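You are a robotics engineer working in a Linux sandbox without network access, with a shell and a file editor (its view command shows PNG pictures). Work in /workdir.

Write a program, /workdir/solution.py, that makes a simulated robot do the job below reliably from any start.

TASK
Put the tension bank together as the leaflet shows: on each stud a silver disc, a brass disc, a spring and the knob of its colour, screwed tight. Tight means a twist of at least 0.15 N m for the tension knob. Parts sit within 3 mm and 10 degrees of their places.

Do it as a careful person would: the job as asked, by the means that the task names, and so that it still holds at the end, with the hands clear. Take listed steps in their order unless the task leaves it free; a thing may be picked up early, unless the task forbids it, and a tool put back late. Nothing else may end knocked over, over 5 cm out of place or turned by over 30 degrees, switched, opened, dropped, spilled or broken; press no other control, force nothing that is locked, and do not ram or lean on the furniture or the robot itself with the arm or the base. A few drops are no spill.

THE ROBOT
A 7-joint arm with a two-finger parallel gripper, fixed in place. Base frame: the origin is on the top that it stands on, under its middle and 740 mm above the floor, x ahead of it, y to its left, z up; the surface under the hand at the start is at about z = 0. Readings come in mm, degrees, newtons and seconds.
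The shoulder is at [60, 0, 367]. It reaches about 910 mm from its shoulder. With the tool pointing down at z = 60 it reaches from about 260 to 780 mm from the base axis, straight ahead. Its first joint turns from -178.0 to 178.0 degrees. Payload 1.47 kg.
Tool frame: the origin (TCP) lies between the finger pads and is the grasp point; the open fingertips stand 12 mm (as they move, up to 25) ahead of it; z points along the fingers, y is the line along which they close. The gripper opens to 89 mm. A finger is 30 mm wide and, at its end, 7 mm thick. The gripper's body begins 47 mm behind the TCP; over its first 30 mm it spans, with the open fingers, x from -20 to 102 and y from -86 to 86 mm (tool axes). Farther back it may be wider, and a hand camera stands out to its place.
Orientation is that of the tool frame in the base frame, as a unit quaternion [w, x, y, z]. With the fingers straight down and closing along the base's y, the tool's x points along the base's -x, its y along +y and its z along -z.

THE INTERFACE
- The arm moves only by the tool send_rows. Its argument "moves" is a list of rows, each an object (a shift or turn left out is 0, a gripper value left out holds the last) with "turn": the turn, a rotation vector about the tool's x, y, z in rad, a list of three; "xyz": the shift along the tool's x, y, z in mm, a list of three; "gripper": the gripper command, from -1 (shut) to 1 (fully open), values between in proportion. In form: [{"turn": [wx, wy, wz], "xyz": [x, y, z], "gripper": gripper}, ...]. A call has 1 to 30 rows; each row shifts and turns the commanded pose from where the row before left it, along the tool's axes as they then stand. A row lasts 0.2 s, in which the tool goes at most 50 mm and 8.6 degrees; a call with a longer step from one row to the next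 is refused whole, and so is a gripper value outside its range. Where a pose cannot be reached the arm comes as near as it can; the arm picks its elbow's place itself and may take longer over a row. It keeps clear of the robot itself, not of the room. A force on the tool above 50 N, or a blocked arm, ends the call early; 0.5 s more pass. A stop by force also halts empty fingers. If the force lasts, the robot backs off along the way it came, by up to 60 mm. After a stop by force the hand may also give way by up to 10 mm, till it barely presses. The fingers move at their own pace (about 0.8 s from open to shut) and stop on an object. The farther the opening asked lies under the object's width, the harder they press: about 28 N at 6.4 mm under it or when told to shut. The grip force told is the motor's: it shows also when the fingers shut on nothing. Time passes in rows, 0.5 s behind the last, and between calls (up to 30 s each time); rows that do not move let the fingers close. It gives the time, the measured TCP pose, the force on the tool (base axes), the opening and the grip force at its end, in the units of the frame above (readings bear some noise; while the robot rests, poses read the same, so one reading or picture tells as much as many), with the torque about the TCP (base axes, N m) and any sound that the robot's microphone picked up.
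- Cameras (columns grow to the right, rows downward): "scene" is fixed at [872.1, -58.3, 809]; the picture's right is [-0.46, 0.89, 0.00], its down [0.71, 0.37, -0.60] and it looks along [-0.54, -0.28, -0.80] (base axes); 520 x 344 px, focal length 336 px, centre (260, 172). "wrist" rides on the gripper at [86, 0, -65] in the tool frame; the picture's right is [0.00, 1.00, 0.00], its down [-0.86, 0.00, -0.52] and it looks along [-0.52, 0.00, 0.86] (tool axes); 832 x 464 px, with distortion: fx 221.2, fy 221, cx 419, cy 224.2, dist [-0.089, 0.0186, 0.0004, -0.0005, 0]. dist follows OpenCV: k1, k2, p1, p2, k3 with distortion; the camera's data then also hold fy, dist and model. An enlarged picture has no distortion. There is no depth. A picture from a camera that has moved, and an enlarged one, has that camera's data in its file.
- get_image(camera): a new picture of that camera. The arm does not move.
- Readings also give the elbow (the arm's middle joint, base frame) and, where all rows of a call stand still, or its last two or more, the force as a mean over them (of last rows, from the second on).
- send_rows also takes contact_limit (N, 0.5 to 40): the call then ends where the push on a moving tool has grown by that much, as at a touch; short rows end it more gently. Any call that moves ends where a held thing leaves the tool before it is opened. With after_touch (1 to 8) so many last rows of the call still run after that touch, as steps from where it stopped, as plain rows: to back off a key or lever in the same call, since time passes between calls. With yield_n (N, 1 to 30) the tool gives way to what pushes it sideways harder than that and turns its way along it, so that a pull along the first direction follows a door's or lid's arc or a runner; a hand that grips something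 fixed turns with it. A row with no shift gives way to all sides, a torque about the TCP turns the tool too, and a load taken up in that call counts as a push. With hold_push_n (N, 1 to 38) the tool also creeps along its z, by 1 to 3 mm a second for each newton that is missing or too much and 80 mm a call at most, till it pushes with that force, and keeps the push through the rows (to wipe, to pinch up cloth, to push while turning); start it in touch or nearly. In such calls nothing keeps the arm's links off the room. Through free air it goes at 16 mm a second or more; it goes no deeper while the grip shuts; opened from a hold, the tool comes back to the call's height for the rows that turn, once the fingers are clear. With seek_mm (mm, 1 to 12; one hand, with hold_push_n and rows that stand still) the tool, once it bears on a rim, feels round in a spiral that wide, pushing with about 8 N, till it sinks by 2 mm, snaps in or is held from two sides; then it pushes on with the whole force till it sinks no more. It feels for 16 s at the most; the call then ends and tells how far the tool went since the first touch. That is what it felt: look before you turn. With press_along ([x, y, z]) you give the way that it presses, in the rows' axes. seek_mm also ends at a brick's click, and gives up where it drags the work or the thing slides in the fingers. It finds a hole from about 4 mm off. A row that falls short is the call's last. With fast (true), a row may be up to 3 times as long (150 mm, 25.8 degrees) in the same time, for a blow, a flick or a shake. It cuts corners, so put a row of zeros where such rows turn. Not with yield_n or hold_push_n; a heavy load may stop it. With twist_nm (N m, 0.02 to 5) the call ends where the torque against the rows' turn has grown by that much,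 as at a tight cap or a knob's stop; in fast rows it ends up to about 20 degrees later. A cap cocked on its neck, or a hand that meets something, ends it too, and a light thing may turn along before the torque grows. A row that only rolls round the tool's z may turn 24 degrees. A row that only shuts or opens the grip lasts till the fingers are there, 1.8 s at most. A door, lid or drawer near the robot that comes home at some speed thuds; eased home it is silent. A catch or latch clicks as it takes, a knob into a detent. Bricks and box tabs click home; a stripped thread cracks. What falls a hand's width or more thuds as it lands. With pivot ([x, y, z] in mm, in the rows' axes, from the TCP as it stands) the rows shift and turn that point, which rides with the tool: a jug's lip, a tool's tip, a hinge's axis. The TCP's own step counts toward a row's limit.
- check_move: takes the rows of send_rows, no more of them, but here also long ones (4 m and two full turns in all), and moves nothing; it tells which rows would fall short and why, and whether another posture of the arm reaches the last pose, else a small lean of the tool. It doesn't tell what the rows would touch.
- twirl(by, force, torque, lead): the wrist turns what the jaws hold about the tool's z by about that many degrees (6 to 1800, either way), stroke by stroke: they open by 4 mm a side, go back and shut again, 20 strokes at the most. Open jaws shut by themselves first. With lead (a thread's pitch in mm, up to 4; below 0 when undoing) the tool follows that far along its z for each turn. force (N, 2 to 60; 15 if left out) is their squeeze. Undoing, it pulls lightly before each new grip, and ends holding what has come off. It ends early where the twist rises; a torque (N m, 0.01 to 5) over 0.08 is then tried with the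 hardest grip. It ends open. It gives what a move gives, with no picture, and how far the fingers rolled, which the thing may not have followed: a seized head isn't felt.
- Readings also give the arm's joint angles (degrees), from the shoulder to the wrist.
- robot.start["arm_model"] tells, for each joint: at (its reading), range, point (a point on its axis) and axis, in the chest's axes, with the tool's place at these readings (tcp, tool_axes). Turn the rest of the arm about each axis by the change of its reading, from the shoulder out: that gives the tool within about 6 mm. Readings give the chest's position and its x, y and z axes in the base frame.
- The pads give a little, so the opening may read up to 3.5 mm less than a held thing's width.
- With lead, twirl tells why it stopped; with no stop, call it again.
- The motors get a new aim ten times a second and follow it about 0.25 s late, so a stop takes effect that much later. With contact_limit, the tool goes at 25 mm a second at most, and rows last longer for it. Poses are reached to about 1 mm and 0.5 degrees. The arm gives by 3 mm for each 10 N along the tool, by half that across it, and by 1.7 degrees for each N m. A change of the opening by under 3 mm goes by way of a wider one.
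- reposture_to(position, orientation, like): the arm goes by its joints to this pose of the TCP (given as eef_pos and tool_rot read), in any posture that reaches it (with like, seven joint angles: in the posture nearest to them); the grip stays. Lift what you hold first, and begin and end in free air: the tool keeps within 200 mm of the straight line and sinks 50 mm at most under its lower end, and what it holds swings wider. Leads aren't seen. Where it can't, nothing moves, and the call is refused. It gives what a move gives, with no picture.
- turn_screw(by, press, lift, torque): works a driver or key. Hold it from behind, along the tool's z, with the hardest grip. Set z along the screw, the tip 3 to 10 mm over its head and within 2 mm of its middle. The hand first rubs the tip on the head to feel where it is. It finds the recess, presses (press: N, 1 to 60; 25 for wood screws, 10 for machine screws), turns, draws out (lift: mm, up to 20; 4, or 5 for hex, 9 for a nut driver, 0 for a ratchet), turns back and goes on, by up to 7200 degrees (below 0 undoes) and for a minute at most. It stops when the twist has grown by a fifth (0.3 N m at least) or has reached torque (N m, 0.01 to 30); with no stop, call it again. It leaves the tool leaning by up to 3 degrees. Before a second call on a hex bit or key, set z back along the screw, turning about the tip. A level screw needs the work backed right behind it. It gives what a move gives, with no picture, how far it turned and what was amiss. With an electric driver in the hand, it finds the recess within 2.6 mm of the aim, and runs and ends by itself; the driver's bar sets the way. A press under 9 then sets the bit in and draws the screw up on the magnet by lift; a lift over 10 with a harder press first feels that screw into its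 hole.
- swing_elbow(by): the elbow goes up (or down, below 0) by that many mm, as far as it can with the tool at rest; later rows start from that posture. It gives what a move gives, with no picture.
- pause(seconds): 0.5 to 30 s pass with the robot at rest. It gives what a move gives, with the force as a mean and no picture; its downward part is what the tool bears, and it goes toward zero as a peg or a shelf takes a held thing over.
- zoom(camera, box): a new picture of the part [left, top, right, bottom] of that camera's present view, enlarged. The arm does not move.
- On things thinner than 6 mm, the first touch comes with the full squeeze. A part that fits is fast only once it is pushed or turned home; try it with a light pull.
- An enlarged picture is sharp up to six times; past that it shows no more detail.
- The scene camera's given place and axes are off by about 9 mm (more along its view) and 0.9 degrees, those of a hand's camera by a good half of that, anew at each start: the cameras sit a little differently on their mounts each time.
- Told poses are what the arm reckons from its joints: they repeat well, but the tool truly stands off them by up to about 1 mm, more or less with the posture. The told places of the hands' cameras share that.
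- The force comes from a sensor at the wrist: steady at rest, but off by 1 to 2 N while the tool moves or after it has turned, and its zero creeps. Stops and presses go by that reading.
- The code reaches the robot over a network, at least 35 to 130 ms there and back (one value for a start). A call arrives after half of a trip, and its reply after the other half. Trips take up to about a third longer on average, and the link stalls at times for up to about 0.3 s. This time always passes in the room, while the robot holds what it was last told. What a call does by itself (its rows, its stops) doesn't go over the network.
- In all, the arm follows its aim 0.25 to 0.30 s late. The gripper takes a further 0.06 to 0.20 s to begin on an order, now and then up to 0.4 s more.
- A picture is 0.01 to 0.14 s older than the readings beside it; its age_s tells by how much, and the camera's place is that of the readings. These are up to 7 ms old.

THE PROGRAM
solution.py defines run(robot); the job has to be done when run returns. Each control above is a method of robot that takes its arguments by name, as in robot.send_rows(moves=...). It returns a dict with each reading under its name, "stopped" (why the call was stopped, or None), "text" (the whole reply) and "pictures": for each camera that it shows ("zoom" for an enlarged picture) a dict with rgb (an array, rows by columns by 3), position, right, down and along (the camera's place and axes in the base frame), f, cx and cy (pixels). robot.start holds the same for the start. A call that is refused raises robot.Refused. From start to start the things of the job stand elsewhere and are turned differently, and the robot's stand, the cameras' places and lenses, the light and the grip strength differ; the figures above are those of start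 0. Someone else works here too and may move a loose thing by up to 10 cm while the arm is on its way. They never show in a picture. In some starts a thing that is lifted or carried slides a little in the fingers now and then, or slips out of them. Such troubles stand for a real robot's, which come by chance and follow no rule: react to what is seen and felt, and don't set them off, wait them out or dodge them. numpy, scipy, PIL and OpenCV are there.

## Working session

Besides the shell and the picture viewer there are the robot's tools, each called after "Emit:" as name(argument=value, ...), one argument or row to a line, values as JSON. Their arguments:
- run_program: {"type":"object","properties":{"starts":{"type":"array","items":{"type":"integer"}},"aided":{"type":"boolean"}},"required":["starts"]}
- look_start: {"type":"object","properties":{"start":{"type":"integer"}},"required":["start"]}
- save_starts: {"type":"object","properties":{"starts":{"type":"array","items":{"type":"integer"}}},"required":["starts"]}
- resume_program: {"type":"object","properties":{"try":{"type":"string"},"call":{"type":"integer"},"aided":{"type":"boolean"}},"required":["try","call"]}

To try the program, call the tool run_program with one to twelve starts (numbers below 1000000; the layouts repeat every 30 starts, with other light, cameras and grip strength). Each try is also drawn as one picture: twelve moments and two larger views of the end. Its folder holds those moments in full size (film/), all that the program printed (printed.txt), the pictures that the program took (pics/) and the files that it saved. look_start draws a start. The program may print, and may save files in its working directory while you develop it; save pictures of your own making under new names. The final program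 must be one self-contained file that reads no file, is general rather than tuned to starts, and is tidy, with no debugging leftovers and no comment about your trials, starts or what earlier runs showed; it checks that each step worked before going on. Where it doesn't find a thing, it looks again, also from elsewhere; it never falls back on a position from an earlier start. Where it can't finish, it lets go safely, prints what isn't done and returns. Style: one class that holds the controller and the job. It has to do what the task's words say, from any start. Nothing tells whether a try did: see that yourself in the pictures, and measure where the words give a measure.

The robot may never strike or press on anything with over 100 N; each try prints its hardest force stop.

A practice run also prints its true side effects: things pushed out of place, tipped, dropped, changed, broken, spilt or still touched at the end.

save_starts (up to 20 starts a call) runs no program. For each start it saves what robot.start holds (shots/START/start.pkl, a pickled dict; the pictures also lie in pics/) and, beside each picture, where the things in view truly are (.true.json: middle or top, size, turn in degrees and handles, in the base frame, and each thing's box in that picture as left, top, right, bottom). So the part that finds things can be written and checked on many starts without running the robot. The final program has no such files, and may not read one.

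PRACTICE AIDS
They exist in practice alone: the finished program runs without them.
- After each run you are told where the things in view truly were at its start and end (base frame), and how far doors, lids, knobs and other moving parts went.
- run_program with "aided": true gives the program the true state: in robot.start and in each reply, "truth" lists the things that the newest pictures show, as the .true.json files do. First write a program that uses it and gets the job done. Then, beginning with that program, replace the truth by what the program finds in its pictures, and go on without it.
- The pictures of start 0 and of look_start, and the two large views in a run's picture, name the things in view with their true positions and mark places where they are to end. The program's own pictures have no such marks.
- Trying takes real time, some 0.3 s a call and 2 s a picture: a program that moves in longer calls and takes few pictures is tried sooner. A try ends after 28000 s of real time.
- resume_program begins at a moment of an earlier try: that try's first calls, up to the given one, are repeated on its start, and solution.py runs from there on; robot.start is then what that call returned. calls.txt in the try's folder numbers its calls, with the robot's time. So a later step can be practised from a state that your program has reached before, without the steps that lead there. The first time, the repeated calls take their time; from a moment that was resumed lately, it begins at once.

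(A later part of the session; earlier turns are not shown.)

View /workdir/runs/004_start0/film.png

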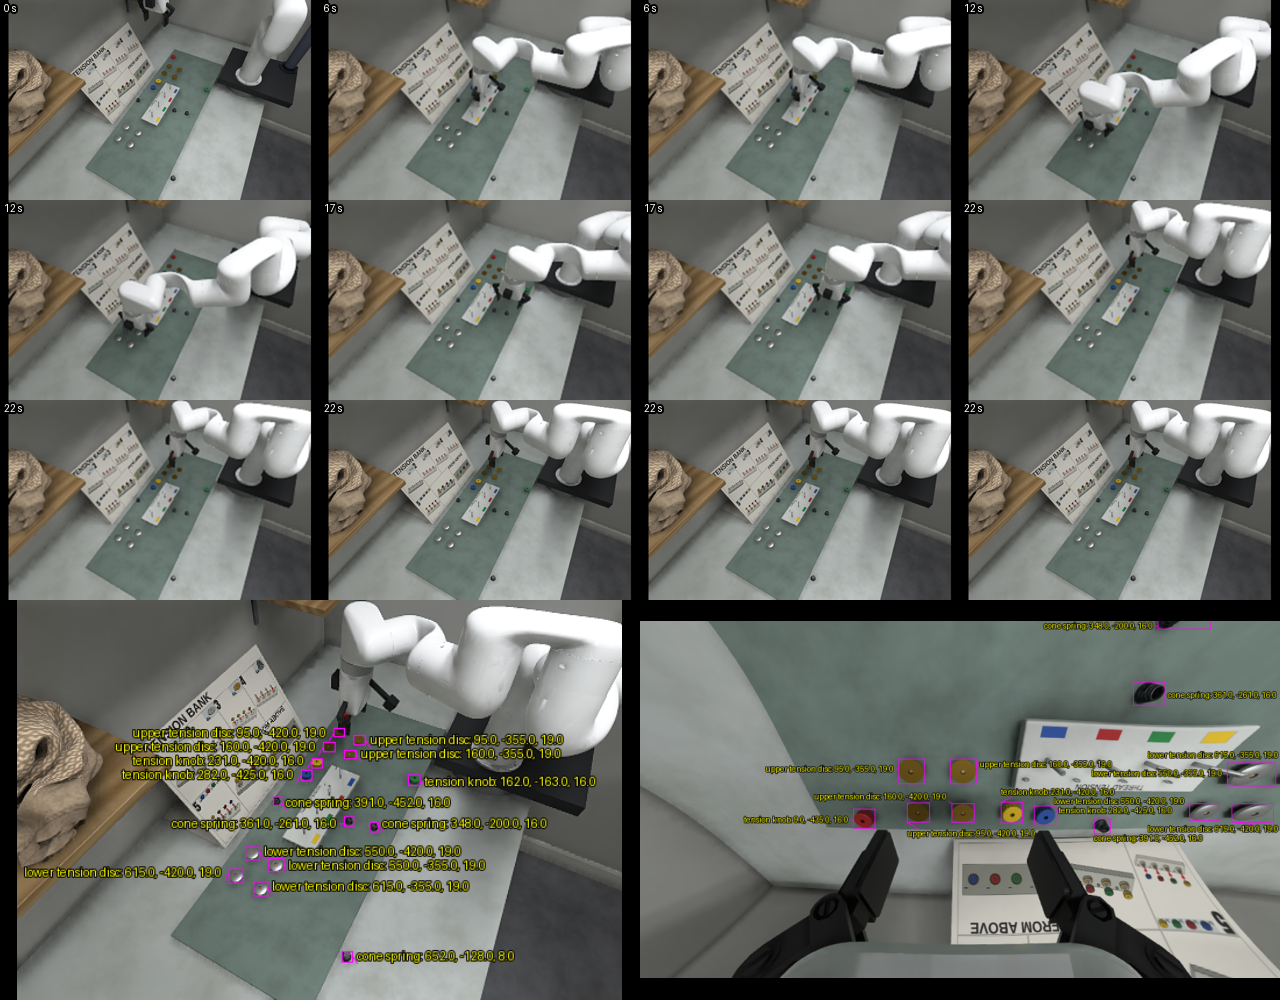

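View /workdir/runs/004_start0/pics/004_zoom.png

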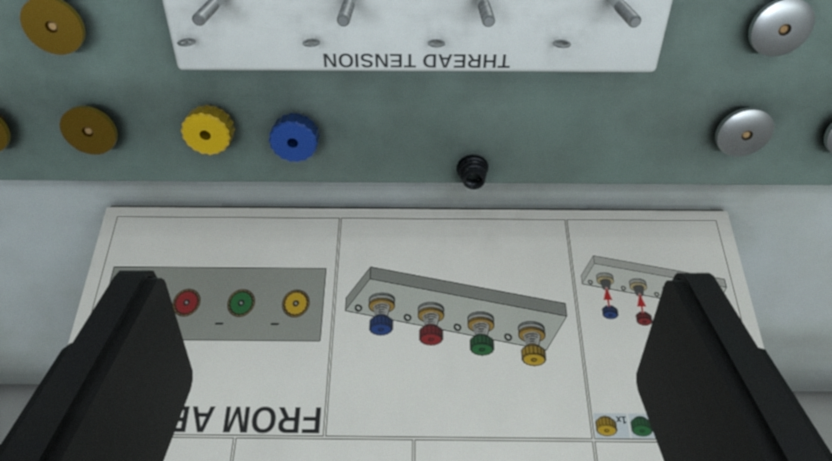

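View /workdir/runs/004_start0/pics/007_wrist.png

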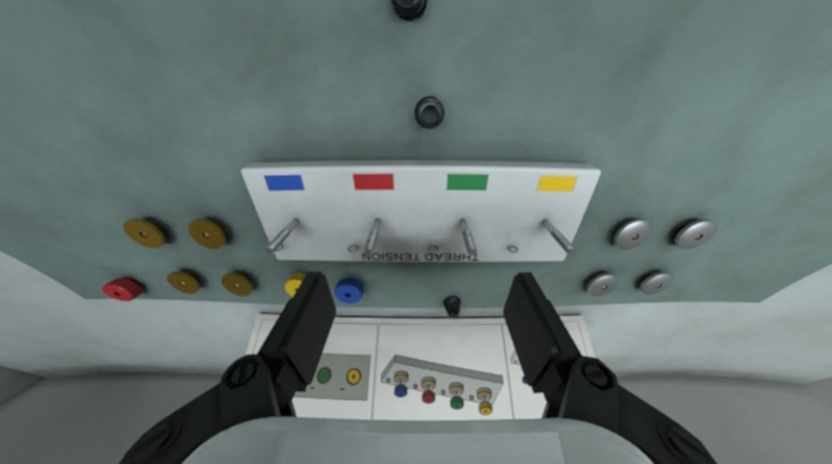

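View /workdir/runs/004_start0/pics/008_zoom.png

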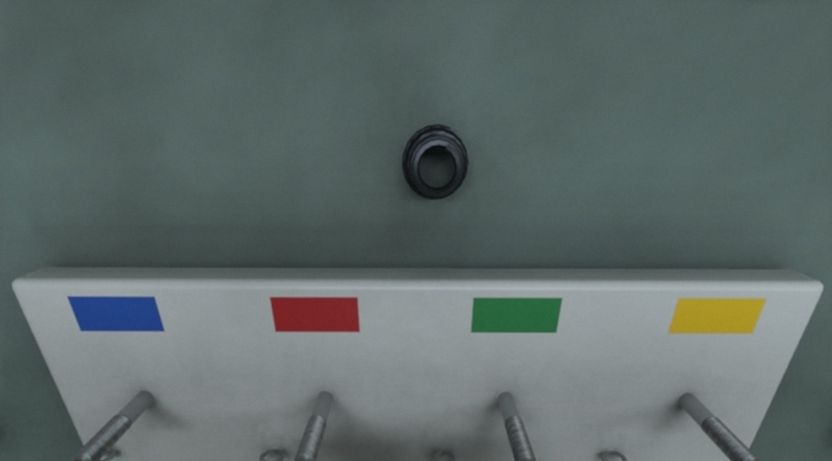

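View /workdir/runs/004_start0/pics/014_zoom.png

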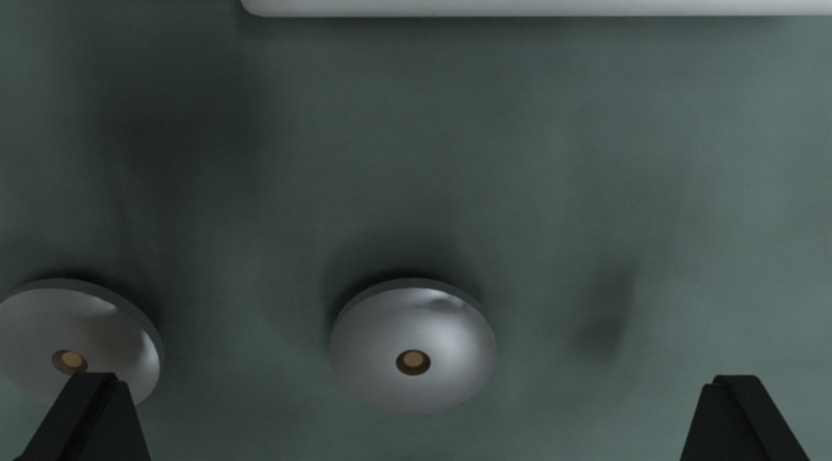

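View /workdir/runs/004_start0/pics/019_zoom.png

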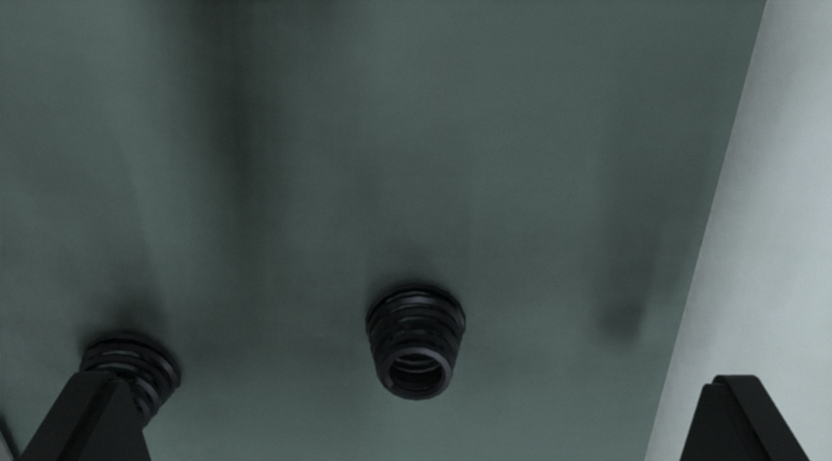

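View /workdir/runs/004_start0/pics/025_zoom.png

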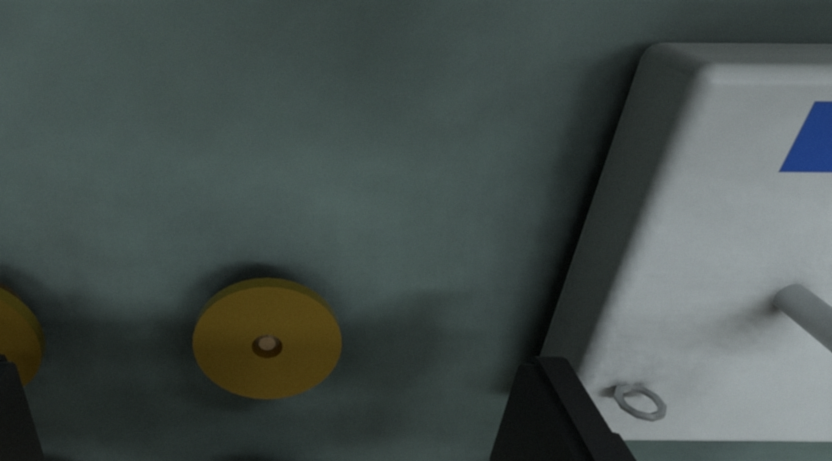

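```bash
cd /workdir; cat > dev/base.py <<'E'
import numpy as np, json, pickle
from scipy.spatial.transform import Rotation as Rot
from PIL import Image

def Rof(r):
    w,x,y,z=r['tool_rot']; return Rot.from_quat([x,y,z,w]).as_matrix()
def down(yaw,tilt=0):
    a=np.radians(yaw)
    return Rot.from_euler('z',a).as_matrix()@np.diag([-1.,1,-1])@Rot.from_euler('y',np.radians(tilt)).as_matrix()
def short(r):
    return 't %.1f p %s rv %s F %s T %s w %.1f ff %.1f q %s st %s'%(r['t'],r['eef_pos'],r['tool_rot'],r['force'],r['wrist_torque'],r['gripper_width'],r['finger_force'],[int(round(a)) for a in r['joint angles']],r['stopped'])
def extra(r):
    skip=('t:','eef_pos','tool_rot','force:','wrist_torque','gripper_width','finger_force','joint angles','elbow','chest','joints allow')
    return ' | '.join(l for l in r['text'].split('\n') if not l.startswith(skip))
class C:
    def __init__(s,robot):
        s.r=robot; s.last=robot.start
        s.p=np.array(robot.start['eef_pos']); s.R=Rof(robot.start); s.log=[]
    def sync(s):
        s.p=np.array(s.last['eef_pos']); s.R=Rof(s.last)
    def show(s,tag,r):
        if 'eef_pos' in r: s.last=r
        print(tag,short(r),extra(r)); return r
    def rows(s,p,R,step=45,still=0):
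        p=np.array(p,float)
        rv=Rot.from_matrix(s.R.T@R).as_rotvec()
        n=int(max(1,np.ceil(np.linalg.norm(p-s.p)/step),np.ceil(np.degrees(np.linalg.norm(rv))/8)))
        rows=[];Rc=s.R
        for i in range(n):
            rows.append({'xyz':[float(v) for v in Rc.T@(p-s.p)/n],'turn':[float(v) for v in rv/n]})
            Rc=Rc@Rot.from_rotvec(rv/n).as_matrix()
        return rows+[{'xyz':[0,0,0]}]*still
    def go(s,p,R=None,step=45,still=0,grip=None,**k):
        if R is None: R=s.R
        rows=s.rows(p,R,step,still)
        if grip is not None: rows[0]=dict(rows[0],gripper=grip)
        for i in range(0,len(rows),30):
            s.last=s.r.send_rows(moves=rows[i:i+30],**k)
        s.p=np.array(p,float);s.R=R
        s.show('go %s'%np.round(p,1),s.last)
        if s.last['stopped']: s.sync()
        return s.last
    def grip(s,g,n=1):
        return s.show('grip %.2f'%g,s.r.send_rows(moves=[{'gripper':g}]*n))
    def pic(s,tag,box=None,cam='wrist'):
        r=s.r.get_image(camera=cam) if box is None else s.r.zoom(camera=cam,box=box)
        p=list(r['pictures'].values())[0]
        s.log.append(dict(tag=tag,cam=cam,box=box,pic=p,last={k:v for k,v in s.last.items() if k not in('pictures','text')},truth=r.get('truth')))
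        Image.fromarray(p['rgb']).save('%s.png'%tag)
        pickle.dump(s.log[-1],open('%s.pkl'%tag,'wb'))
        return p
E
cat dev/base.py > solution.py; cat >> solution.py <<'E'
def run(robot):
    c=C(robot)
    c.pic('leaf',[290,40,500,220],'scene')
    c.pic('leaf2',[320,40,410,110],'scene')
    c.pic('leaf3',[400,65,495,150],'scene')
    c.pic('leaf4',[280,110,370,185],'scene')
    c.pic('stand',[0,60,180,240],'scene')
    B=np.array([445,335,0.])
    k=0
    for (dx,dy,z,yaw,tilt) in [(0,-40,150,0,0),(0,-40,150,-45,0),(0,0,150,-90,0),(0,0,150,-135,0),(0,0,150,-180,0),(0,0,150,-180,-25),(0,0,110,-180,0),(0,20,100,-135,0),(0,20,100,-90,0),(-60,40,130,-90,-30),(60,40,130,-90,-30),(0,0,100,-90,25),(0,0,100,-45,0),(0,0,100,0,0),(0,0,120,0,-25)]:
        c.go(B+[dx,dy,z],down(yaw,tilt),still=2)
        c.pic('v%02d'%k); k+=1
    c.go(B+[-32.5,0,100],down(-90),still=2)
    c.pic('stud',[350,170,490,310])
    c.go(B+[-32.5,0,100],down(-90,25),still=2)
    c.pic('stud2',[350,210,490,350])
    c.go(B+[0,-100,200],down(-90),still=2)
    for w in (70,50,40,32,22,0):
        c.grip(w/44.5-1,2)
        c.pic('f%02d'%w,[280,180,560,335])
    c.grip(1)
    for r in (280,250,220,190,160):
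        for yaw,tilt in ((180,0),(180,-20),(90,0),(135,0)):
            pass
    print(robot.check_move(moves=c.rows([200,0,20],down(-180),step=1000)))
E
```

```text
(no output)
```

Emit:
run_program(
  starts=[21],
  aided=true,
)

```text
start 21: the program ran to its end; ended at 59 s after 54 calls; force stops 0; side effects: none; picture: runs/005_start21/film.png
truly, at the start (base frame, mm): lower tension disc middle [250.0, 420.0, 19.0], turned 0.0 degrees; upper tension disc middle [640.0, 420.0, 19.0], turned 0.0 degrees; cone spring middle [484.0, 448.0, 16.0], turned -90.0 degrees; lower tension disc middle [185.0, 420.0, 19.0], turned 0.0 degrees; upper tension disc middle [705.0, 420.0, 19.0], turned 0.0 degrees; cone spring middle [113.0, 404.0, 16.0], turned 38.0 degrees; lower tension disc middle [250.0, 355.0, 19.0], turned 0.0 degrees; upper tension disc middle [640.0, 355.0, 19.0], turned 0.0 degrees; cone spring middle [513.0, 132.0, 8.0], turned -45.0 degrees; lower tension disc middle [185.0, 355.0, 19.0], turned 0.0 degrees; upper tension disc middle [705.0, 355.0, 19.0], turned 0.0 degrees; cone spring middle [469.0, 146.0, 16.0], turned -94.0 degrees; tension knob middle [678.0, 292.0, 16.0], turned -19.0 degrees; tension knob middle [654.0, 188.0, 16.0], turned -22.0 degrees; tension knob middle [753.0, 397.0, 16.0], turned 165.0 degrees; tension knob middle [390.0, 421.0, 16.0], turned -98.0 degrees
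truly, at the end (base frame, mm): lower tension disc middle [250.0, 420.0, 19.0], turned 0.0 degrees; upper tension disc middle [640.0, 420.0, 19.0], turned 0.0 degrees; cone spring middle [484.0, 448.0, 16.0], turned -90.0 degrees; lower tension disc middle [185.0, 420.0, 19.0], turned 0.0 degrees; upper tension disc middle [705.0, 420.0, 19.0], turned 0.0 degrees; cone spring middle [113.0, 404.0, 16.0], turned 38.0 degrees; lower tension disc middle [250.0, 355.0, 19.0], turned 0.0 degrees; upper tension disc middle [640.0, 355.0, 19.0], turned 0.0 degrees; cone spring middle [513.0, 132.0, 8.0], turned -45.0 degrees; lower tension disc middle [185.0, 355.0, 19.0], turned 0.0 degrees; upper tension disc middle [705.0, 355.0, 19.0], turned 0.0 degrees; cone spring middle [469.0, 146.0, 16.0], turned -94.0 degrees; tension knob middle [678.0, 292.0, 16.0], turned -19.0 degrees; tension knob middle [654.0, 188.0, 16.0], turned -22.0 degrees; tension knob middle [753.0, 397.0, 16.0], turned 165.0 degrees; tension knob middle [390.0, 421.0, 16.0], turned -98.0 degrees
 rv [-0.001, 0.706, 0.708, 0.001] F [0.7, 0.4, 0.3] T [-0.05, 0.09, -0.01] w 88.8 ff 0.0 q [46, 8, -15, 131, 3, 41, -61] st None mean force: [0.6, 0.28, 0.29]
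{'stopped': None, 'text': 'every row is in reach', 'every row is in reach': '', 'truth': [{'name': 'lower tension disc', 'centre': [250.0, 420.0, 19.0], 'size': [32.0, 32.0, 5.0], 'yaw': 0.0, 'tilt': 0, 'foot_top_z': [16.0, 21.0]}, {'name': 'upper tension disc', 'centre': [640.0, 420.0, 19.0], 'size': [32.0, 32.0, 5.0], 'yaw': 0.0, 'tilt': 0, 'foot_top_z': [16.0, 21.0]}, {'name': 'cone spring', 'centre': [484.0, 448.0, 16.0], 'size': [22.0, 22.0, 16.0], 'yaw': -90.0, 'tilt': 0, 'foot_top_z': [8.0, 24.0]}, {'name': 'lower tension disc', 'centre': [185.0, 420.0, 19.0], 'size': [32.0, 32.0, 5.0], 'yaw': 0.0, 'tilt': 0, 'foot_top_z': [16.0, 21.0]}, {'name': 'upper tension disc', 'centre': [705.0, 420.0, 19.0], 'size': [32.0, 32.0, 5.0], 'yaw': 0.0, 'tilt': 0, 'foot_top_z': [16.0, 21.0]}, {'name': 'cone spring', 'centre': [113.0, 404.0, 16.0], 'size': [22.0, 22.0, 16.0], 'yaw': 38.0, 'tilt': 0, 'foot_top_z': [8.0, 24.0]}, {'name': 'lower tension disc', 'centre': [250.0, 355.0, 19.0], 'size': [32.0, 32.0, 5.0], 'yaw': 0.0, 'tilt': 0, 'foot_top_z': [16.0, 21.0]}, {'name': 'upper tension disc', 'centre': [640.0, 355.0, 19.0], 'size': [32.0, 32.0, 5.0], 'yaw': 0.0, 'tilt': 0, 'foot_top_z': [16.0, 21.0]}, {'name': 'cone spring', 'centre': [513.0, 132.0, 8.0], 'size': [22.0, 22.0, 16.0], 'yaw': -45.0, 'tilt': 0, 'foot_top_z': [0.0, 16.0]}, {'name': 'lower tension disc', 'centre': [185.0, 355.0, 19.0], 'size': [32.0, 32.0, 5.0], 'yaw': 0.0, 'tilt': 0, 'foot_top_z': [16.0, 21.0]}, {'name': 'upper tension disc', 'centre': [705.0, 355.0, 19.0], 'size': [32.0, 32.0, 5.0], 'yaw': 0.0, 'tilt': 0, 'foot_top_z': [16.0, 21.0]}, {'name': 'cone spring', 'centre': [469.0, 146.0, 16.0], 'size': [22.0, 22.0, 16.0], 'yaw': -94.0, 'tilt': 0, 'foot_top_z': [8.0, 24.0]}, {'name': 'tension knob', 'centre':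 [678.0, 292.0, 16.0], 'size': [28.0, 28.0, 16.0], 'yaw': -19.0, 'tilt': 0, 'foot_top_z': [8.0, 24.0]}, {'name': 'tension knob', 'centre': [654.0, 188.0, 16.0], 'size': [28.0, 28.0, 16.0], 'yaw': -22.0, 'tilt': 0, 'foot_top_z': [8.0, 24.0]}, {'name': 'tension knob', 'centre': [753.0, 397.0, 16.0], 'size': [28.0, 28.0, 16.0], 'yaw': 165.0, 'tilt': 0, 'foot_top_z': [8.0, 24.0]}, {'name': 'tension knob', 'centre': [390.0, 421.0, 16.0], 'size': [28.0, 28.0, 16.0], 'yaw': -98.0, 'tilt': 0, 'foot_top_z': [8.0, 24.0]}], 'pictures': {}}
```

```bash
cd /workdir/runs/005_start21; ls; cut -c1-175 printed.txt | head -26; python3 - <<'E'
from PIL import Image
W=Image.new('RGB',(1560,688))
for i,n in enumerate(['leaf','leaf2','leaf3','leaf4','stand']):
    W.paste(Image.open(n+'.png'),((i%3)*520,(i//3)*344))
W.save('/workdir/dev/m.png')
W=Image.new('RGB',(1664,928))
for i,n in enumerate(['stud','stud2','f32','f00']):
    W.paste(Image.open(n+'.png'),((i%2)*832,(i//2)*464))
W.save('/workdir/dev/m2.png')
E
```

```text
calls.txt
f00.pkl
f00.png
f22.pkl
f22.png
f32.pkl
f32.png
f40.pkl
f40.png
f50.pkl
f50.png
f70.pkl
f70.png
film
film.png
leaf.pkl
leaf.png
leaf2.pkl
leaf2.png
leaf3.pkl
leaf3.png
leaf4.pkl
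leaf4.png
pics
printed.txt
solution.py
stand.pkl
stand.png
stud.pkl
stud.png
stud2.pkl
stud2.png
v00.pkl
v00.png
v01.pkl
v01.png
v02.pkl
v02.png
v03.pkl
v03.png
v04.pkl
v04.png
v05.pkl
v05.png
v06.pkl
v06.png
v07.pkl
v07.png
v08.pkl
v08.png
v09.pkl
v09.png
v10.pkl
v10.png
v11.pkl
v11.png
v12.pkl
v12.png
v13.pkl
v13.png
v14.pkl
v14.png
go [445. 295. 150.] t 3.5 p [445.2, 294.5, 149.9] rv [-0.001, -0.001, 1.0, 0.0] F [0.5, 0.1, 0.3] T [-0.01, 0.07, -0.01] w 88.8 ff 0.1 q [43, 19, -6, 125, 3, 36, -145] st None
go [445. 295. 150.] t 6.1 p [444.9, 294.7, 149.9] rv [-0.001, 0.381, 0.924, 0.0] F [0.6, 0.0, 0.4] T [0.0, 0.09, -0.01] w 88.8 ff 0.0 q [51, 19, -14, 125, 8, 37, -103] st None
go [445. 335. 150.] t 8.7 p [445.1, 334.6, 150.2] rv [-0.002, 0.706, 0.708, -0.001] F [0.4, 0.1, -0.1] T [-0.02, 0.05, -0.01] w 88.8 ff 0.1 q [61, 24, -21, 119, 14, 40, -59] s
go [445. 335. 150.] t 11.3 p [444.6, 335.4, 149.6] rv [0.0, 0.924, 0.382, 0.001] F [1.3, 0.2, 0.5] T [-0.02, 0.19, -0.01] w 88.8 ff 0.1 q [70, 26, -30, 119, 20, 40, -18] st No
go [445. 335. 150.] t 13.9 p [444.8, 335.0, 149.5] rv [-0.002, 1.0, 0.0, 0.002] F [0.8, 0.1, 0.3] T [-0.01, 0.12, -0.01] w 88.8 ff 0.0 q [76, 28, -37, 118, 25, 41, 24] st None
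go [445. 335. 150.] t 16.2 p [444.6, 334.9, 150.2] rv [-0.001, 0.976, 0.001, -0.217] F [0.4, -0.6, 0.2] T [0.09, 0.05, -0.04] w 88.8 ff 0.0 q [59, 40, -30, 94, 33, 76, 16] st 
go [445. 335. 110.] t 18.4 p [445.2, 335.6, 110.2] rv [0.0, 1.0, -0.001, 0.001] F [0.9, 0.1, 0.4] T [-0.01, 0.13, -0.01] w 88.8 ff 0.0 q [75, 33, -34, 118, 30, 38, 20] st None
go [445. 355. 100.] t 21.1 p [445.3, 355.3, 100.5] rv [0.0, 0.925, 0.381, 0.001] F [0.7, -0.2, 0.5] T [0.03, 0.1, -0.01] w 88.8 ff 0.0 q [67, 34, -25, 115, 23, 36, -18] st Non
go [445. 355. 100.] t 23.7 p [445.2, 355.4, 100.0] rv [0.001, 0.708, 0.706, 0.001] F [0.9, 0.2, 0.2] T [-0.02, 0.14, -0.01] w 88.8 ff 0.1 q [59, 32, -16, 116, 15, 34, -58] st 
go [385. 375. 130.] t 25.9 p [384.8, 375.0, 129.6] rv [0.182, 0.684, 0.683, -0.181] F [0.4, -0.3, 0.5] T [0.08, 0.05, -0.04] w 88.8 ff 0.1 q [75, 42, -23, 95, -2, 70, -35] st 
go [505. 375. 130.] t 27.9 p [504.9, 374.6, 130.1] rv [0.182, 0.684, 0.683, -0.182] F [-0.4, 0.1, 0.3] T [0.0, -0.05, 0.02] w 88.8 ff 0.1 q [62, 57, -24, 69, -1, 79, -45] st N
go [445. 335. 100.] t 30.7 p [444.6, 335.1, 100.2] rv [-0.154, 0.69, 0.69, 0.155] F [1.3, 0.2, 0.6] T [-0.07, 0.17, 0.07] w 88.8 ff 0.1 q [26, 27, 13, 128, 55, 17, -104] st No
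go [445. 335. 100.] t 33.5 p [445.3, 334.9, 99.8] rv [0.0, 0.384, 0.924, 0.001] F [0.5, 0.4, 0.0] T [-0.05, 0.07, 0.0] w 88.8 ff 0.0 q [48, 29, -8, 119, 7, 32, -99] st None me
go [445. 335. 100.] t 36.2 p [444.5, 335.3, 99.5] rv [0.001, 0.0, 1.0, 0.001] F [0.2, 0.9, -0.4] T [-0.13, 0.03, 0.0] w 88.8 ff 0.1 q [38, 29, 3, 119, -2, 32, -137] st None me
go [445. 335. 120.] t 38.4 p [445.1, 334.7, 119.9] rv [0.217, 0.001, 0.976, 0.001] F [0.0, 0.0, -0.3] T [-0.02, -0.01, 0.0] w 88.8 ff 0.0 q [74, 26, -32, 133, -34, 8, -100] st
go [412.5 335.  100. ] t 42.2 p [412.0, 335.0, 99.9] rv [0.0, 0.708, 0.706, 0.002] F [0.7, 0.2, 0.3] T [-0.01, 0.11, -0.02] w 88.8 ff 0.0 q [63, 27, -18, 125, 17, 30, -58] st 
go [412.5 335.  100. ] t 44.4 p [412.2, 334.8, 99.7] rv [-0.153, 0.69, 0.691, 0.155] F [1.3, 0.0, 0.8] T [-0.06, 0.17, 0.07] w 88.8 ff 0.2 q [32, 24, 11, 132, 63, 16, -109] st
go [445. 235. 200.] t 46.7 p [444.7, 234.3, 199.9] rv [-0.001, 0.707, 0.707, 0.001] F [0.6, -0.3, 0.1] T [0.04, 0.08, -0.02] w 88.8 ff 0.0 q [46, 7, -15, 131, 3, 42, -61] st N
grip 0.57 t 48.2 p [444.7, 234.5, 199.8] rv [-0.001, 0.706, 0.708, 0.001] F [0.6, -0.2, 0.4] T [0.03, 0.09, -0.02] w 70.0 ff 0.2 q [46, 7, -15, 131, 3, 42, -61] st None mean f
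grip 0.12 t 50.0 p [444.7, 234.5, 199.7] rv [-0.001, 0.706, 0.708, 0.001] F [0.5, -0.2, 0.5] T [0.03, 0.07, -0.02] w 49.9 ff 0.1 q [46, 7, -15, 131, 3, 42, -61] st None mean f
grip -0.10 t 51.6 p [444.7, 234.5, 199.7] rv [-0.001, 0.706, 0.708, 0.001] F [0.7, -0.1, 0.3] T [0.01, 0.11, -0.02] w 40.0 ff 0.0 q [46, 7, -15, 131, 3, 42, -61] st None mean 
grip -0.28 t 53.5 p [444.7, 234.5, 199.6] rv [-0.001, 0.706, 0.708, 0.001] F [0.6, 0.1, 0.5] T [-0.03, 0.08, -0.02] w 31.9 ff 0.1 q [46, 7, -15, 131, 3, 42, -61] st None mean 
grip -0.51 t 55.3 p [444.7, 234.5, 199.6] rv [-0.001, 0.706, 0.708, 0.001] F [0.7, 0.2, 0.3] T [-0.03, 0.1, -0.01] w 22.1 ff 0.1 q [46, 8, -15, 131, 3, 41, -61] st None mean f
grip -1.00 t 57.1 p [444.7, 234.5, 199.5] rv [-0.001, 0.706, 0.708, 0.001] F [0.6, 0.3, 0.3] T [-0.04, 0.09, -0.01] w 0.0 ff 22.3 q [46, 8, -15, 131, 3, 41, -61] st None mean 
grip 1.00 t 59.1 p [444.7, 234.5, 199.5] rv [-0.001, 0.706, 0.708, 0.001] F [0.7, 0.4, 0.3] T [-0.05, 0.09, -0.01] w 88.8 ff 0.0 q [46, 8, -15, 131, 3, 41, -61] st None mean f
{'stopped': None, 'text': 'every row is in reach', 'every row is in reach': '', 'truth': [{'name': 'lower tension disc', 'centre': [250.0, 420.0, 19.0], 'size': [32.0, 32.0, 5
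```

View /workdir/dev/m.png

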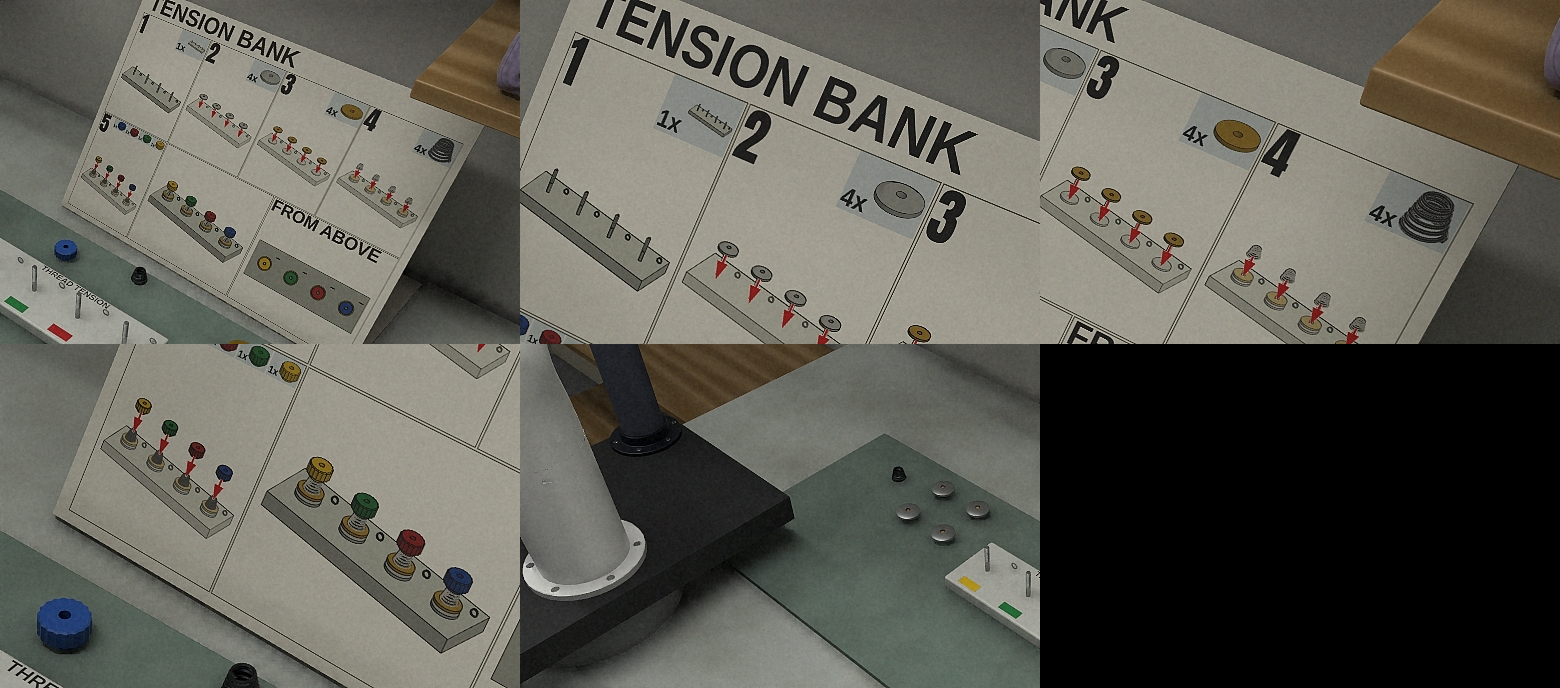

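View /workdir/dev/m2.png

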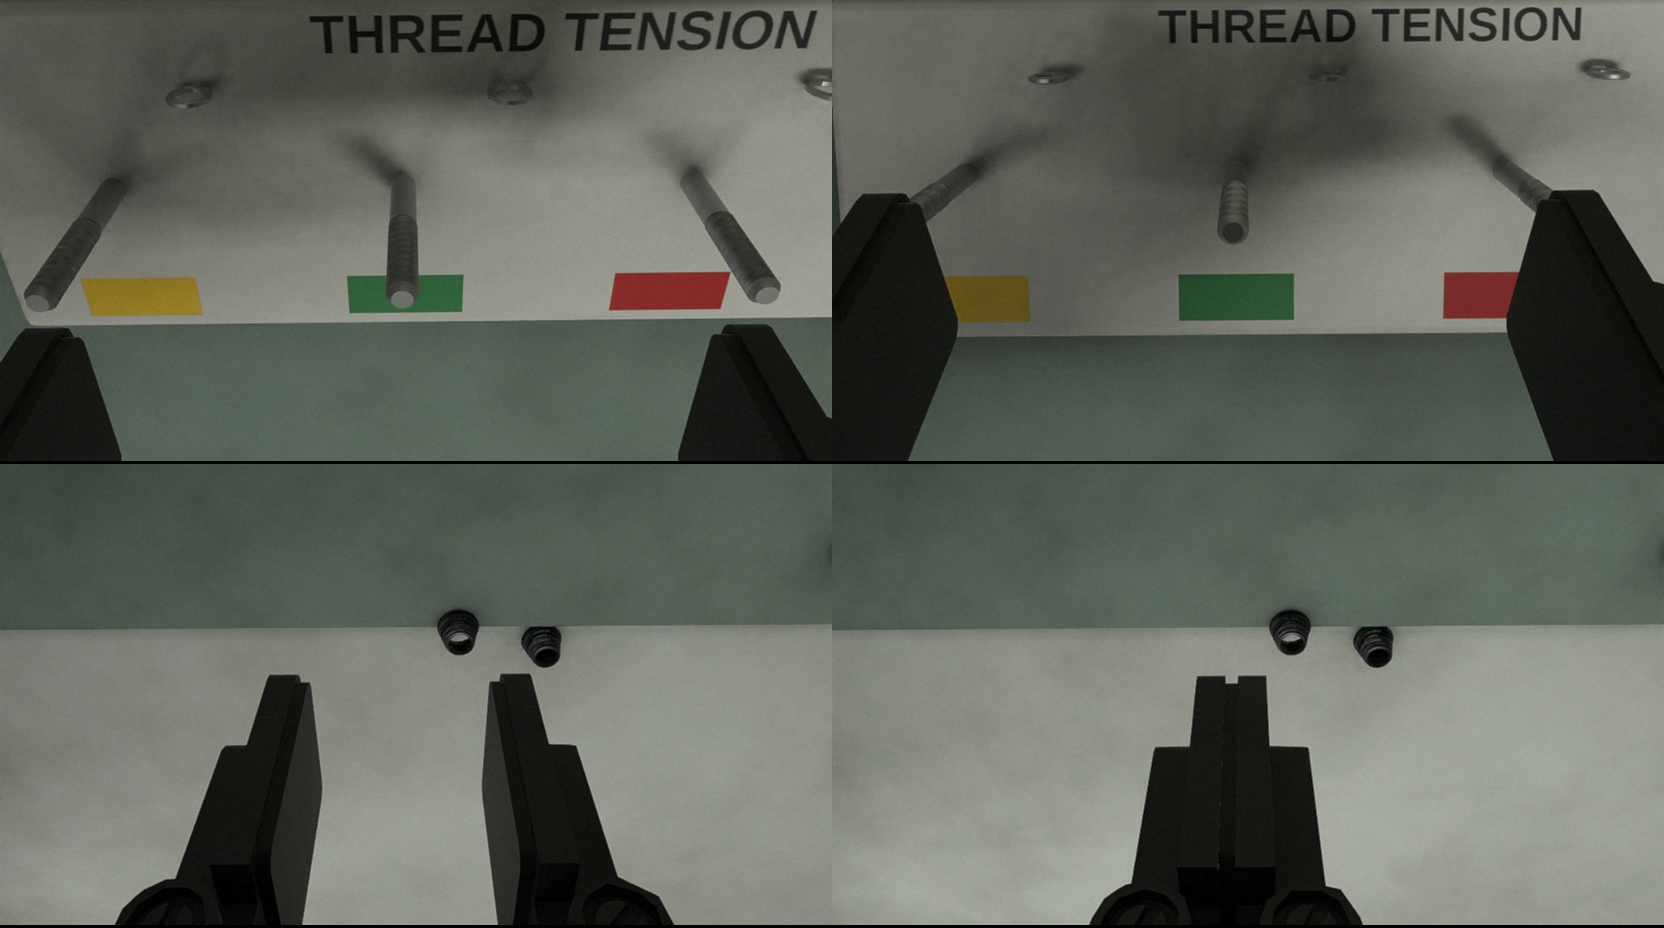

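```bash
cd /workdir; cat > dev/lib.py <<'E'
import numpy as np, cv2, pickle, json, glob
from scipy.spatial.transform import Rotation as Rot
from scipy.optimize import least_squares
from PIL import Image
def Rof(r):
    w,x,y,z=r['tool_rot']; return Rot.from_quat([x,y,z,w]).as_matrix()
def camR(p):
    M=np.array([p['right'],p['down'],p['along']],float).T
    u,_,v=np.linalg.svd(M); return u@v
def projc(p,Pc):
    Pc=np.asarray(Pc,float)
    x=Pc[...,0]/Pc[...,2]; y=Pc[...,1]/Pc[...,2]
    if 'dist' in p:
        k1,k2,p1,p2,k3=p['dist']; r2=x*x+y*y; g=1+k1*r2+k2*r2*r2+k3*r2**3
        x,y=x*g+2*p1*x*y+p2*(r2+2*x*x), y*g+p1*(r2+2*y*y)+2*p2*x*y
    return np.stack([p['f']*x+p['cx'],p.get('fy',p['f'])*y+p['cy']],-1)
def proj(p,P,R=None,t=None):
    R=camR(p) if R is None else R; t=np.array(p['position']) if t is None else t
    return projc(p,(np.asarray(P,float)-t)@R)
def rayc(p,uv):
    uv=np.asarray(uv,float).reshape(-1,1,2)
    K=np.array([[p['f'],0,p['cx']],[0,p.get('fy',p['f']),p['cy']],[0,0,1]])
    n=cv2.undistortPointsIter(uv,K,np.array(p.get('dist',np.zeros(5)),float),None,None,(3,50,1e-9)).reshape(-1,2)
    return np.c_[n,np.ones(len(n))]
def onz(p,uv,z,R=None,t=None):
    R=camR(p) if R is None else R; t=np.array(p['position']) if t is None else t
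    d=rayc(p,uv)@R.T
    return t+d*((z-t[2])/d[:,2])[:,None]
def load(f): return pickle.load(open(f,'rb'))
def samp(img,uv):
    uv=np.asarray(uv,np.float32); sh=uv.shape[:-1]
    from scipy.ndimage import map_coordinates
    if img.ndim==2: return map_coordinates(img,[uv[...,1],uv[...,0]],order=1,mode='nearest')
    return np.stack([map_coordinates(img[...,c],[uv[...,1],uv[...,0]],order=1,mode='nearest') for c in range(img.shape[2])],-1)
def montage(ims,cols,out,scale=1):
    ims=[np.asarray(i) for i in ims]
    if scale!=1: ims=[cv2.resize(i,None,fx=scale,fy=scale,interpolation=cv2.INTER_AREA if scale<1 else cv2.INTER_CUBIC) for i in ims]
    h=max(i.shape[0] for i in ims); w=max(i.shape[1] for i in ims)
    W=np.zeros((h*((len(ims)+cols-1)//cols),w*cols,3),np.uint8)
    for k,i in enumerate(ims):
        if i.ndim==2: i=np.dstack([i]*3)
        W[(k//cols)*h:(k//cols)*h+i.shape[0],(k%cols)*w:(k%cols)*w+i.shape[1]]=i
    Image.fromarray(W).save(out)
E
cat > dev/ba.py <<'E'
import sys; sys.path.insert(0,'/workdir/dev')
from lib import *
D=[load(f) for f in sorted(glob.glob('/workdir/runs/005_start21/v*.pkl'))]
B=np.array([445,335,0.])
hue={'y':(20,35),'g':(55,80),'r':(170,8),'b':(100,125)}
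obs=[]
for i,d in enumerate(D):
    p=d['pic']; hsv=cv2.cvtColor(p['rgb'],cv2.COLOR_RGB2HSV)
    for j,(k,(a,b)) in enumerate(hue.items()):
        h=hsv[...,0]; m=((h>=a)&(h<=b) if a<b else (h>=a)|(h<=b))&(hsv[...,1]>110)&(hsv[...,2]>40)
        n,l,st,ce=cv2.connectedComponentsWithStats(m.astype(np.uint8))
        for c in range(1,n):
            if st[c,4]<40: continue
            ys,xs=np.nonzero(l==c); P=onz(p,np.c_[xs,ys],26)-B
            if abs(P[:,0].mean()-(-97.5+65*j))<25 and abs(P[:,1].mean()+30)<25:
                obs.append((i,j,np.c_[xs,ys])); print(i,k,P.mean(0).round(1),(P.max(0)-P.min(0)).round(1))
    # camera in tool
    Rt=Rof(d['last']); print('   cam in tool',(Rt.T@(p['position']-d['last']['eef_pos'])).round(1),(Rt.T@camR(p)[:,2]).round(4))
E
python3 dev/ba.py | head -40
```

```text
0 y [-99.9 -33.3  26. ] [26.9 11.3  0. ]
0 g [-34.7 -33.   26. ] [25.   9.8  0. ]
0 r [ 31.  -32.5  26. ] [25.9 10.4  0. ]
0 b [ 95.7 -32.4  26. ] [23.7  9.5  0. ]
   cam in tool [ 85.9   1.6 -63.4] [-0.519  -0.0028  0.8548]
1 y [-100.9  -31.1   26. ] [27.3 11.6  0. ]
1 g [-36.  -30.5  26. ] [25.2  8.9  0. ]
1 r [ 29.8 -30.2  26. ] [26.6 10.5  0. ]
1 b [ 94.9 -29.9  26. ] [25.3  9.7  0. ]
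   cam in tool [ 86.9   1.4 -63.5] [-5.188e-01 -5.000e-04  8.549e-01]
2 y [-100.   -28.9   26. ] [26.9  9.6  0. ]
2 g [-34.9 -28.4  26. ] [24.3  7.1  0. ]
2 r [ 30.9 -28.1  26. ] [25.8  8.2  0. ]
2 b [ 96.3 -27.9  26. ] [25.6  9.5  0. ]
   cam in tool [ 87.4   0.6 -63.6] [-5.182e-01  7.000e-04  8.553e-01]
3 y [-97.2 -27.3  26. ] [26.8 11.4  0. ]
3 g [-31.9 -26.9  26. ] [24.9  9.   0. ]
3 r [ 33.7 -26.7  26. ] [26.2 10.4  0. ]
3 b [ 99.4 -26.4  26. ] [26.  10.1  0. ]
   cam in tool [ 87.7  -0.6 -63.8] [-5.172e-01  8.000e-04  8.559e-01]
4 y [-93.8 -28.2  26. ] [25.2 11.4  0. ]
4 g [-28.8 -27.8  26. ] [23.4  9.3  0. ]
4 r [ 36.3 -27.4  26. ] [26.  10.7  0. ]
4 b [102.  -27.1  26. ] [25.7 10.1  0. ]
   cam in tool [ 87.   -1.6 -63.5] [-0.5165  0.0023  0.8563]
5 y [-92.8 -27.2  26. ] [24.6 11.2  0. ]
5 g [-28. -27.  26.] [24.6  9.6  0. ]
5 r [ 37.  -26.7  26. ] [26.4 11.1  0. ]
   cam in tool [ 87.2  -1.3 -63.8] [-5.158e-01 -1.000e-04  8.567e-01]
6 y [-94.4 -28.3  26. ] [26.3 11.7  0. ]
6 g [-29.3 -28.   26. ] [24.7  9.7  0. ]
6 r [ 36.1 -27.6  26. ] [27.1 11.2  0. ]
6 b [101.7 -27.3  26. ] [26.6 10.7  0. ]
   cam in tool [ 86.8  -1.2 -63.6] [-0.5171  0.0011  0.8559]
7 y [-96.7 -27.2  26. ] [27.1 11.3  0. ]
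7 g [-31.5 -26.9  26. ] [25.4  9.   0. ]
7 r [ 35.7 -27.   26. ] [26.1 10.7  0. ]
7 b [ 97.9 -26.6  26. ] [26.4 10.3  0. ]
   cam in tool [ 87.9  -0.7 -63.2] [-0.5176  0.0019  0.8556]
8 y [-109.4  -28.2   26. ] [10.  11.1  0. ]
```

```bash
cd /workdir; cat > dev/ba.py <<'E'
import sys; sys.path.insert(0,'/workdir/dev')
from lib import *
np.set_printoptions(precision=2,suppress=True,linewidth=160)
D=[load(f) for f in sorted(glob.glob('/workdir/runs/005_start21/v*.pkl'))]
B=np.array([445,335,0.])
for d in D:
    p=d['pic'];Rt=Rof(d['last']); print((p['position']-d['last']['eef_pos']-Rt@[86,0,-65]).round(1),end=' ')
print()
hue={'y':(20,35),'g':(55,80),'r':(170,8),'b':(100,125)}
obs=[]
for i,d in enumerate(D):
    p=d['pic']; hsv=cv2.cvtColor(p['rgb'],cv2.COLOR_RGB2HSV); img=p['rgb'].astype(float)
    for j,(k,(a,b)) in enumerate(hue.items()):
        h=hsv[...,0]; m=((h>=a)&(h<=b) if a<b else (h>=a)|(h<=b))&(hsv[...,1]>110)&(hsv[...,2]>40)
        n,l,st,ce=cv2.connectedComponentsWithStats(m.astype(np.uint8))
        for c in range(1,n):
            if st[c,4]<40: continue
            ys,xs=np.nonzero(l==c); P=onz(p,np.c_[xs,ys],26)-B
            if abs(P[:,0].mean()-(-97.5+65*j))<12 and abs(P[:,1].mean()+30)<12 and np.ptp(P[:,0])>22:
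                c0=P.mean(0)+B
                for e,(nx,ny) in enumerate([(1,0),(-1,0),(0,1),(0,-1)]):
                    for s in np.linspace(-.7,.7,7 if ny else 3):
                        q=c0+[nx*13+abs(ny)*s*13,ny*5.5+abs(nx)*s*4,0]
                        u0=proj(p,q); u1=proj(p,q+[nx,ny,0]); dn=(u1-u0)/np.linalg.norm(u1-u0)
                        t=np.arange(-4,4.01,.25); v=samp(img,u0+t[:,None]*dn)
                        ci,co=v[:3].mean(0),v[-3:].mean(0)
                        if co.min()<.75*co.max() or co.mean()<70: continue
                        al=(v-ci)@(co-ci)/((co-ci)@(co-ci))
                        te=4-np.trapezoid(al,t)
                        obs.append((i,j,nx,ny,*(u0+te*dn)))
obs=np.array(obs); print(len(obs))
I=obs[:,0].astype(int);J=obs[:,1].astype(int)
rays=rayc(D[0]['pic'],obs[:,4:6])
R0=np.array([[0,1,0],[-.8556,0,-.5177],[-.5177,0,.8556]]).T
def res(x,mode,free):
    out=np.zeros(len(obs)); extra=[]
    for i,d in enumerate(D):
        p=d['pic']; m=I==i
        if mode=='cam': R=camR(p); t=p['position']
        else: Rt=Rof(d['last']); R=Rt@R0; t=d['last']['eef_pos']+Rt@[86,0,-65]
        t=t+R@x[:3]; R=R@Rot.from_rotvec(x[3:6]/100).as_matrix()
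        if free: t=t+x[15+3*i:18+3*i]; extra+=list(x[15+3*i:18+3*i]*.1)
        r=rays[m]@R.T; P=t+r*((x[8]-t[2])/r[:,2])[:,None]-B-[x[6],x[7],0]
        P=P@Rot.from_euler('z',x[9]/100).as_matrix()
        out[m]=(P[:,0]-(J[m]-1.5)*x[10])*obs[m,2]+P[:,1]*obs[m,3]-abs(obs[m,2])*x[11]-abs(obs[m,3])*x[12]
    return np.r_[out,extra]
for mode in('cam','eef'):
  for free in (0,1):
    x0=np.r_[np.zeros(6),0,-30,26,0,65,13,5.5,0,0,np.zeros(45*free)]
    s=least_squares(res,x0,args=(mode,free),loss='soft_l1',f_scale=.3)
    print(mode,free,s.x[:13],'rms',np.median(abs(s.fun[:len(obs)]))*1.48)
    if free: print(s.x[15:].reshape(-1,3).T)
E
python3 dev/ba.py
```

```text
[ 0.1  1.6 -1.6] [ 0.3  1.6 -1.5] [ 0.6  1.4 -1.4] [ 0.8  1.6 -1.2] [ 1.   1.6 -1.4] [ 0.6  1.3 -1.6] [ 0.8  1.2 -1.4] [ 0.9  1.9 -1.8] [ 0.7  1.6 -1.6] [ 0.8  1.4 -1.5] [ 0.8  1.9 -1.4] [ 0.6  1.5 -1.1] [ 0.2  1.7 -1.5] [ 0.3  1.3 -1.2] [ 0.3  1.2 -1.4] 
952
cam 0 [  2.73   1.32   1.54  -0.38  -0.06   0.66   0.84 -30.08  26.47   0.04  65.16  13.83   5.62] rms 0.3328493844868713
cam 1 [  1.33  31.89 104.5   -0.62  -0.87   2.68   1.05   0.05 112.46  -2.06   3.82   0.81   0.32] rms 0.021853474286855537
[[  0.31  -0.22  -0.6    0.01   0.51   6.06   0.33  -0.65  -0.    56.04 -56.82  -0.32  -0.4    0.87  -4.6 ]
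 [ 37.66  37.75   1.24   0.92   1.61   1.75   1.33 -18.02   0.   -31.04 -30.92  -4.3   -0.1   -0.53  -0.13]
 [-17.19 -17.29 -17.51 -17.13 -16.7  -18.31  20.15  29.65  -0.    -0.11   0.07  28.1   29.9   30.06   9.67]]
eef 0 [  2.41   0.93   1.38  -0.39   0.03   0.87   0.02 -31.12  27.85   0.06  65.15  13.83   5.61] rms 0.2961827516815708
eef 1 [  1.23  31.54 104.61  -0.57  -0.58   2.75   0.42  -1.06 113.66  -1.86   3.71   0.78   0.31] rms 0.02149527493500701
[[  0.27  -0.22  -0.64   0.04   0.56   5.78   0.19  -0.57  -0.    56.18 -56.86  -0.16  -0.55   0.94  -4.59]
 [ 37.86  37.94   1.03   1.05   1.71   1.89   1.18 -17.73  -0.   -31.23 -30.51  -4.5    0.01  -0.63  -0.1 ]
 [-17.48 -17.49 -17.73 -17.19 -17.11 -18.91  19.94  29.12  -0.    -0.01  -0.01  28.17  29.76  30.07   9.7 ]]
```

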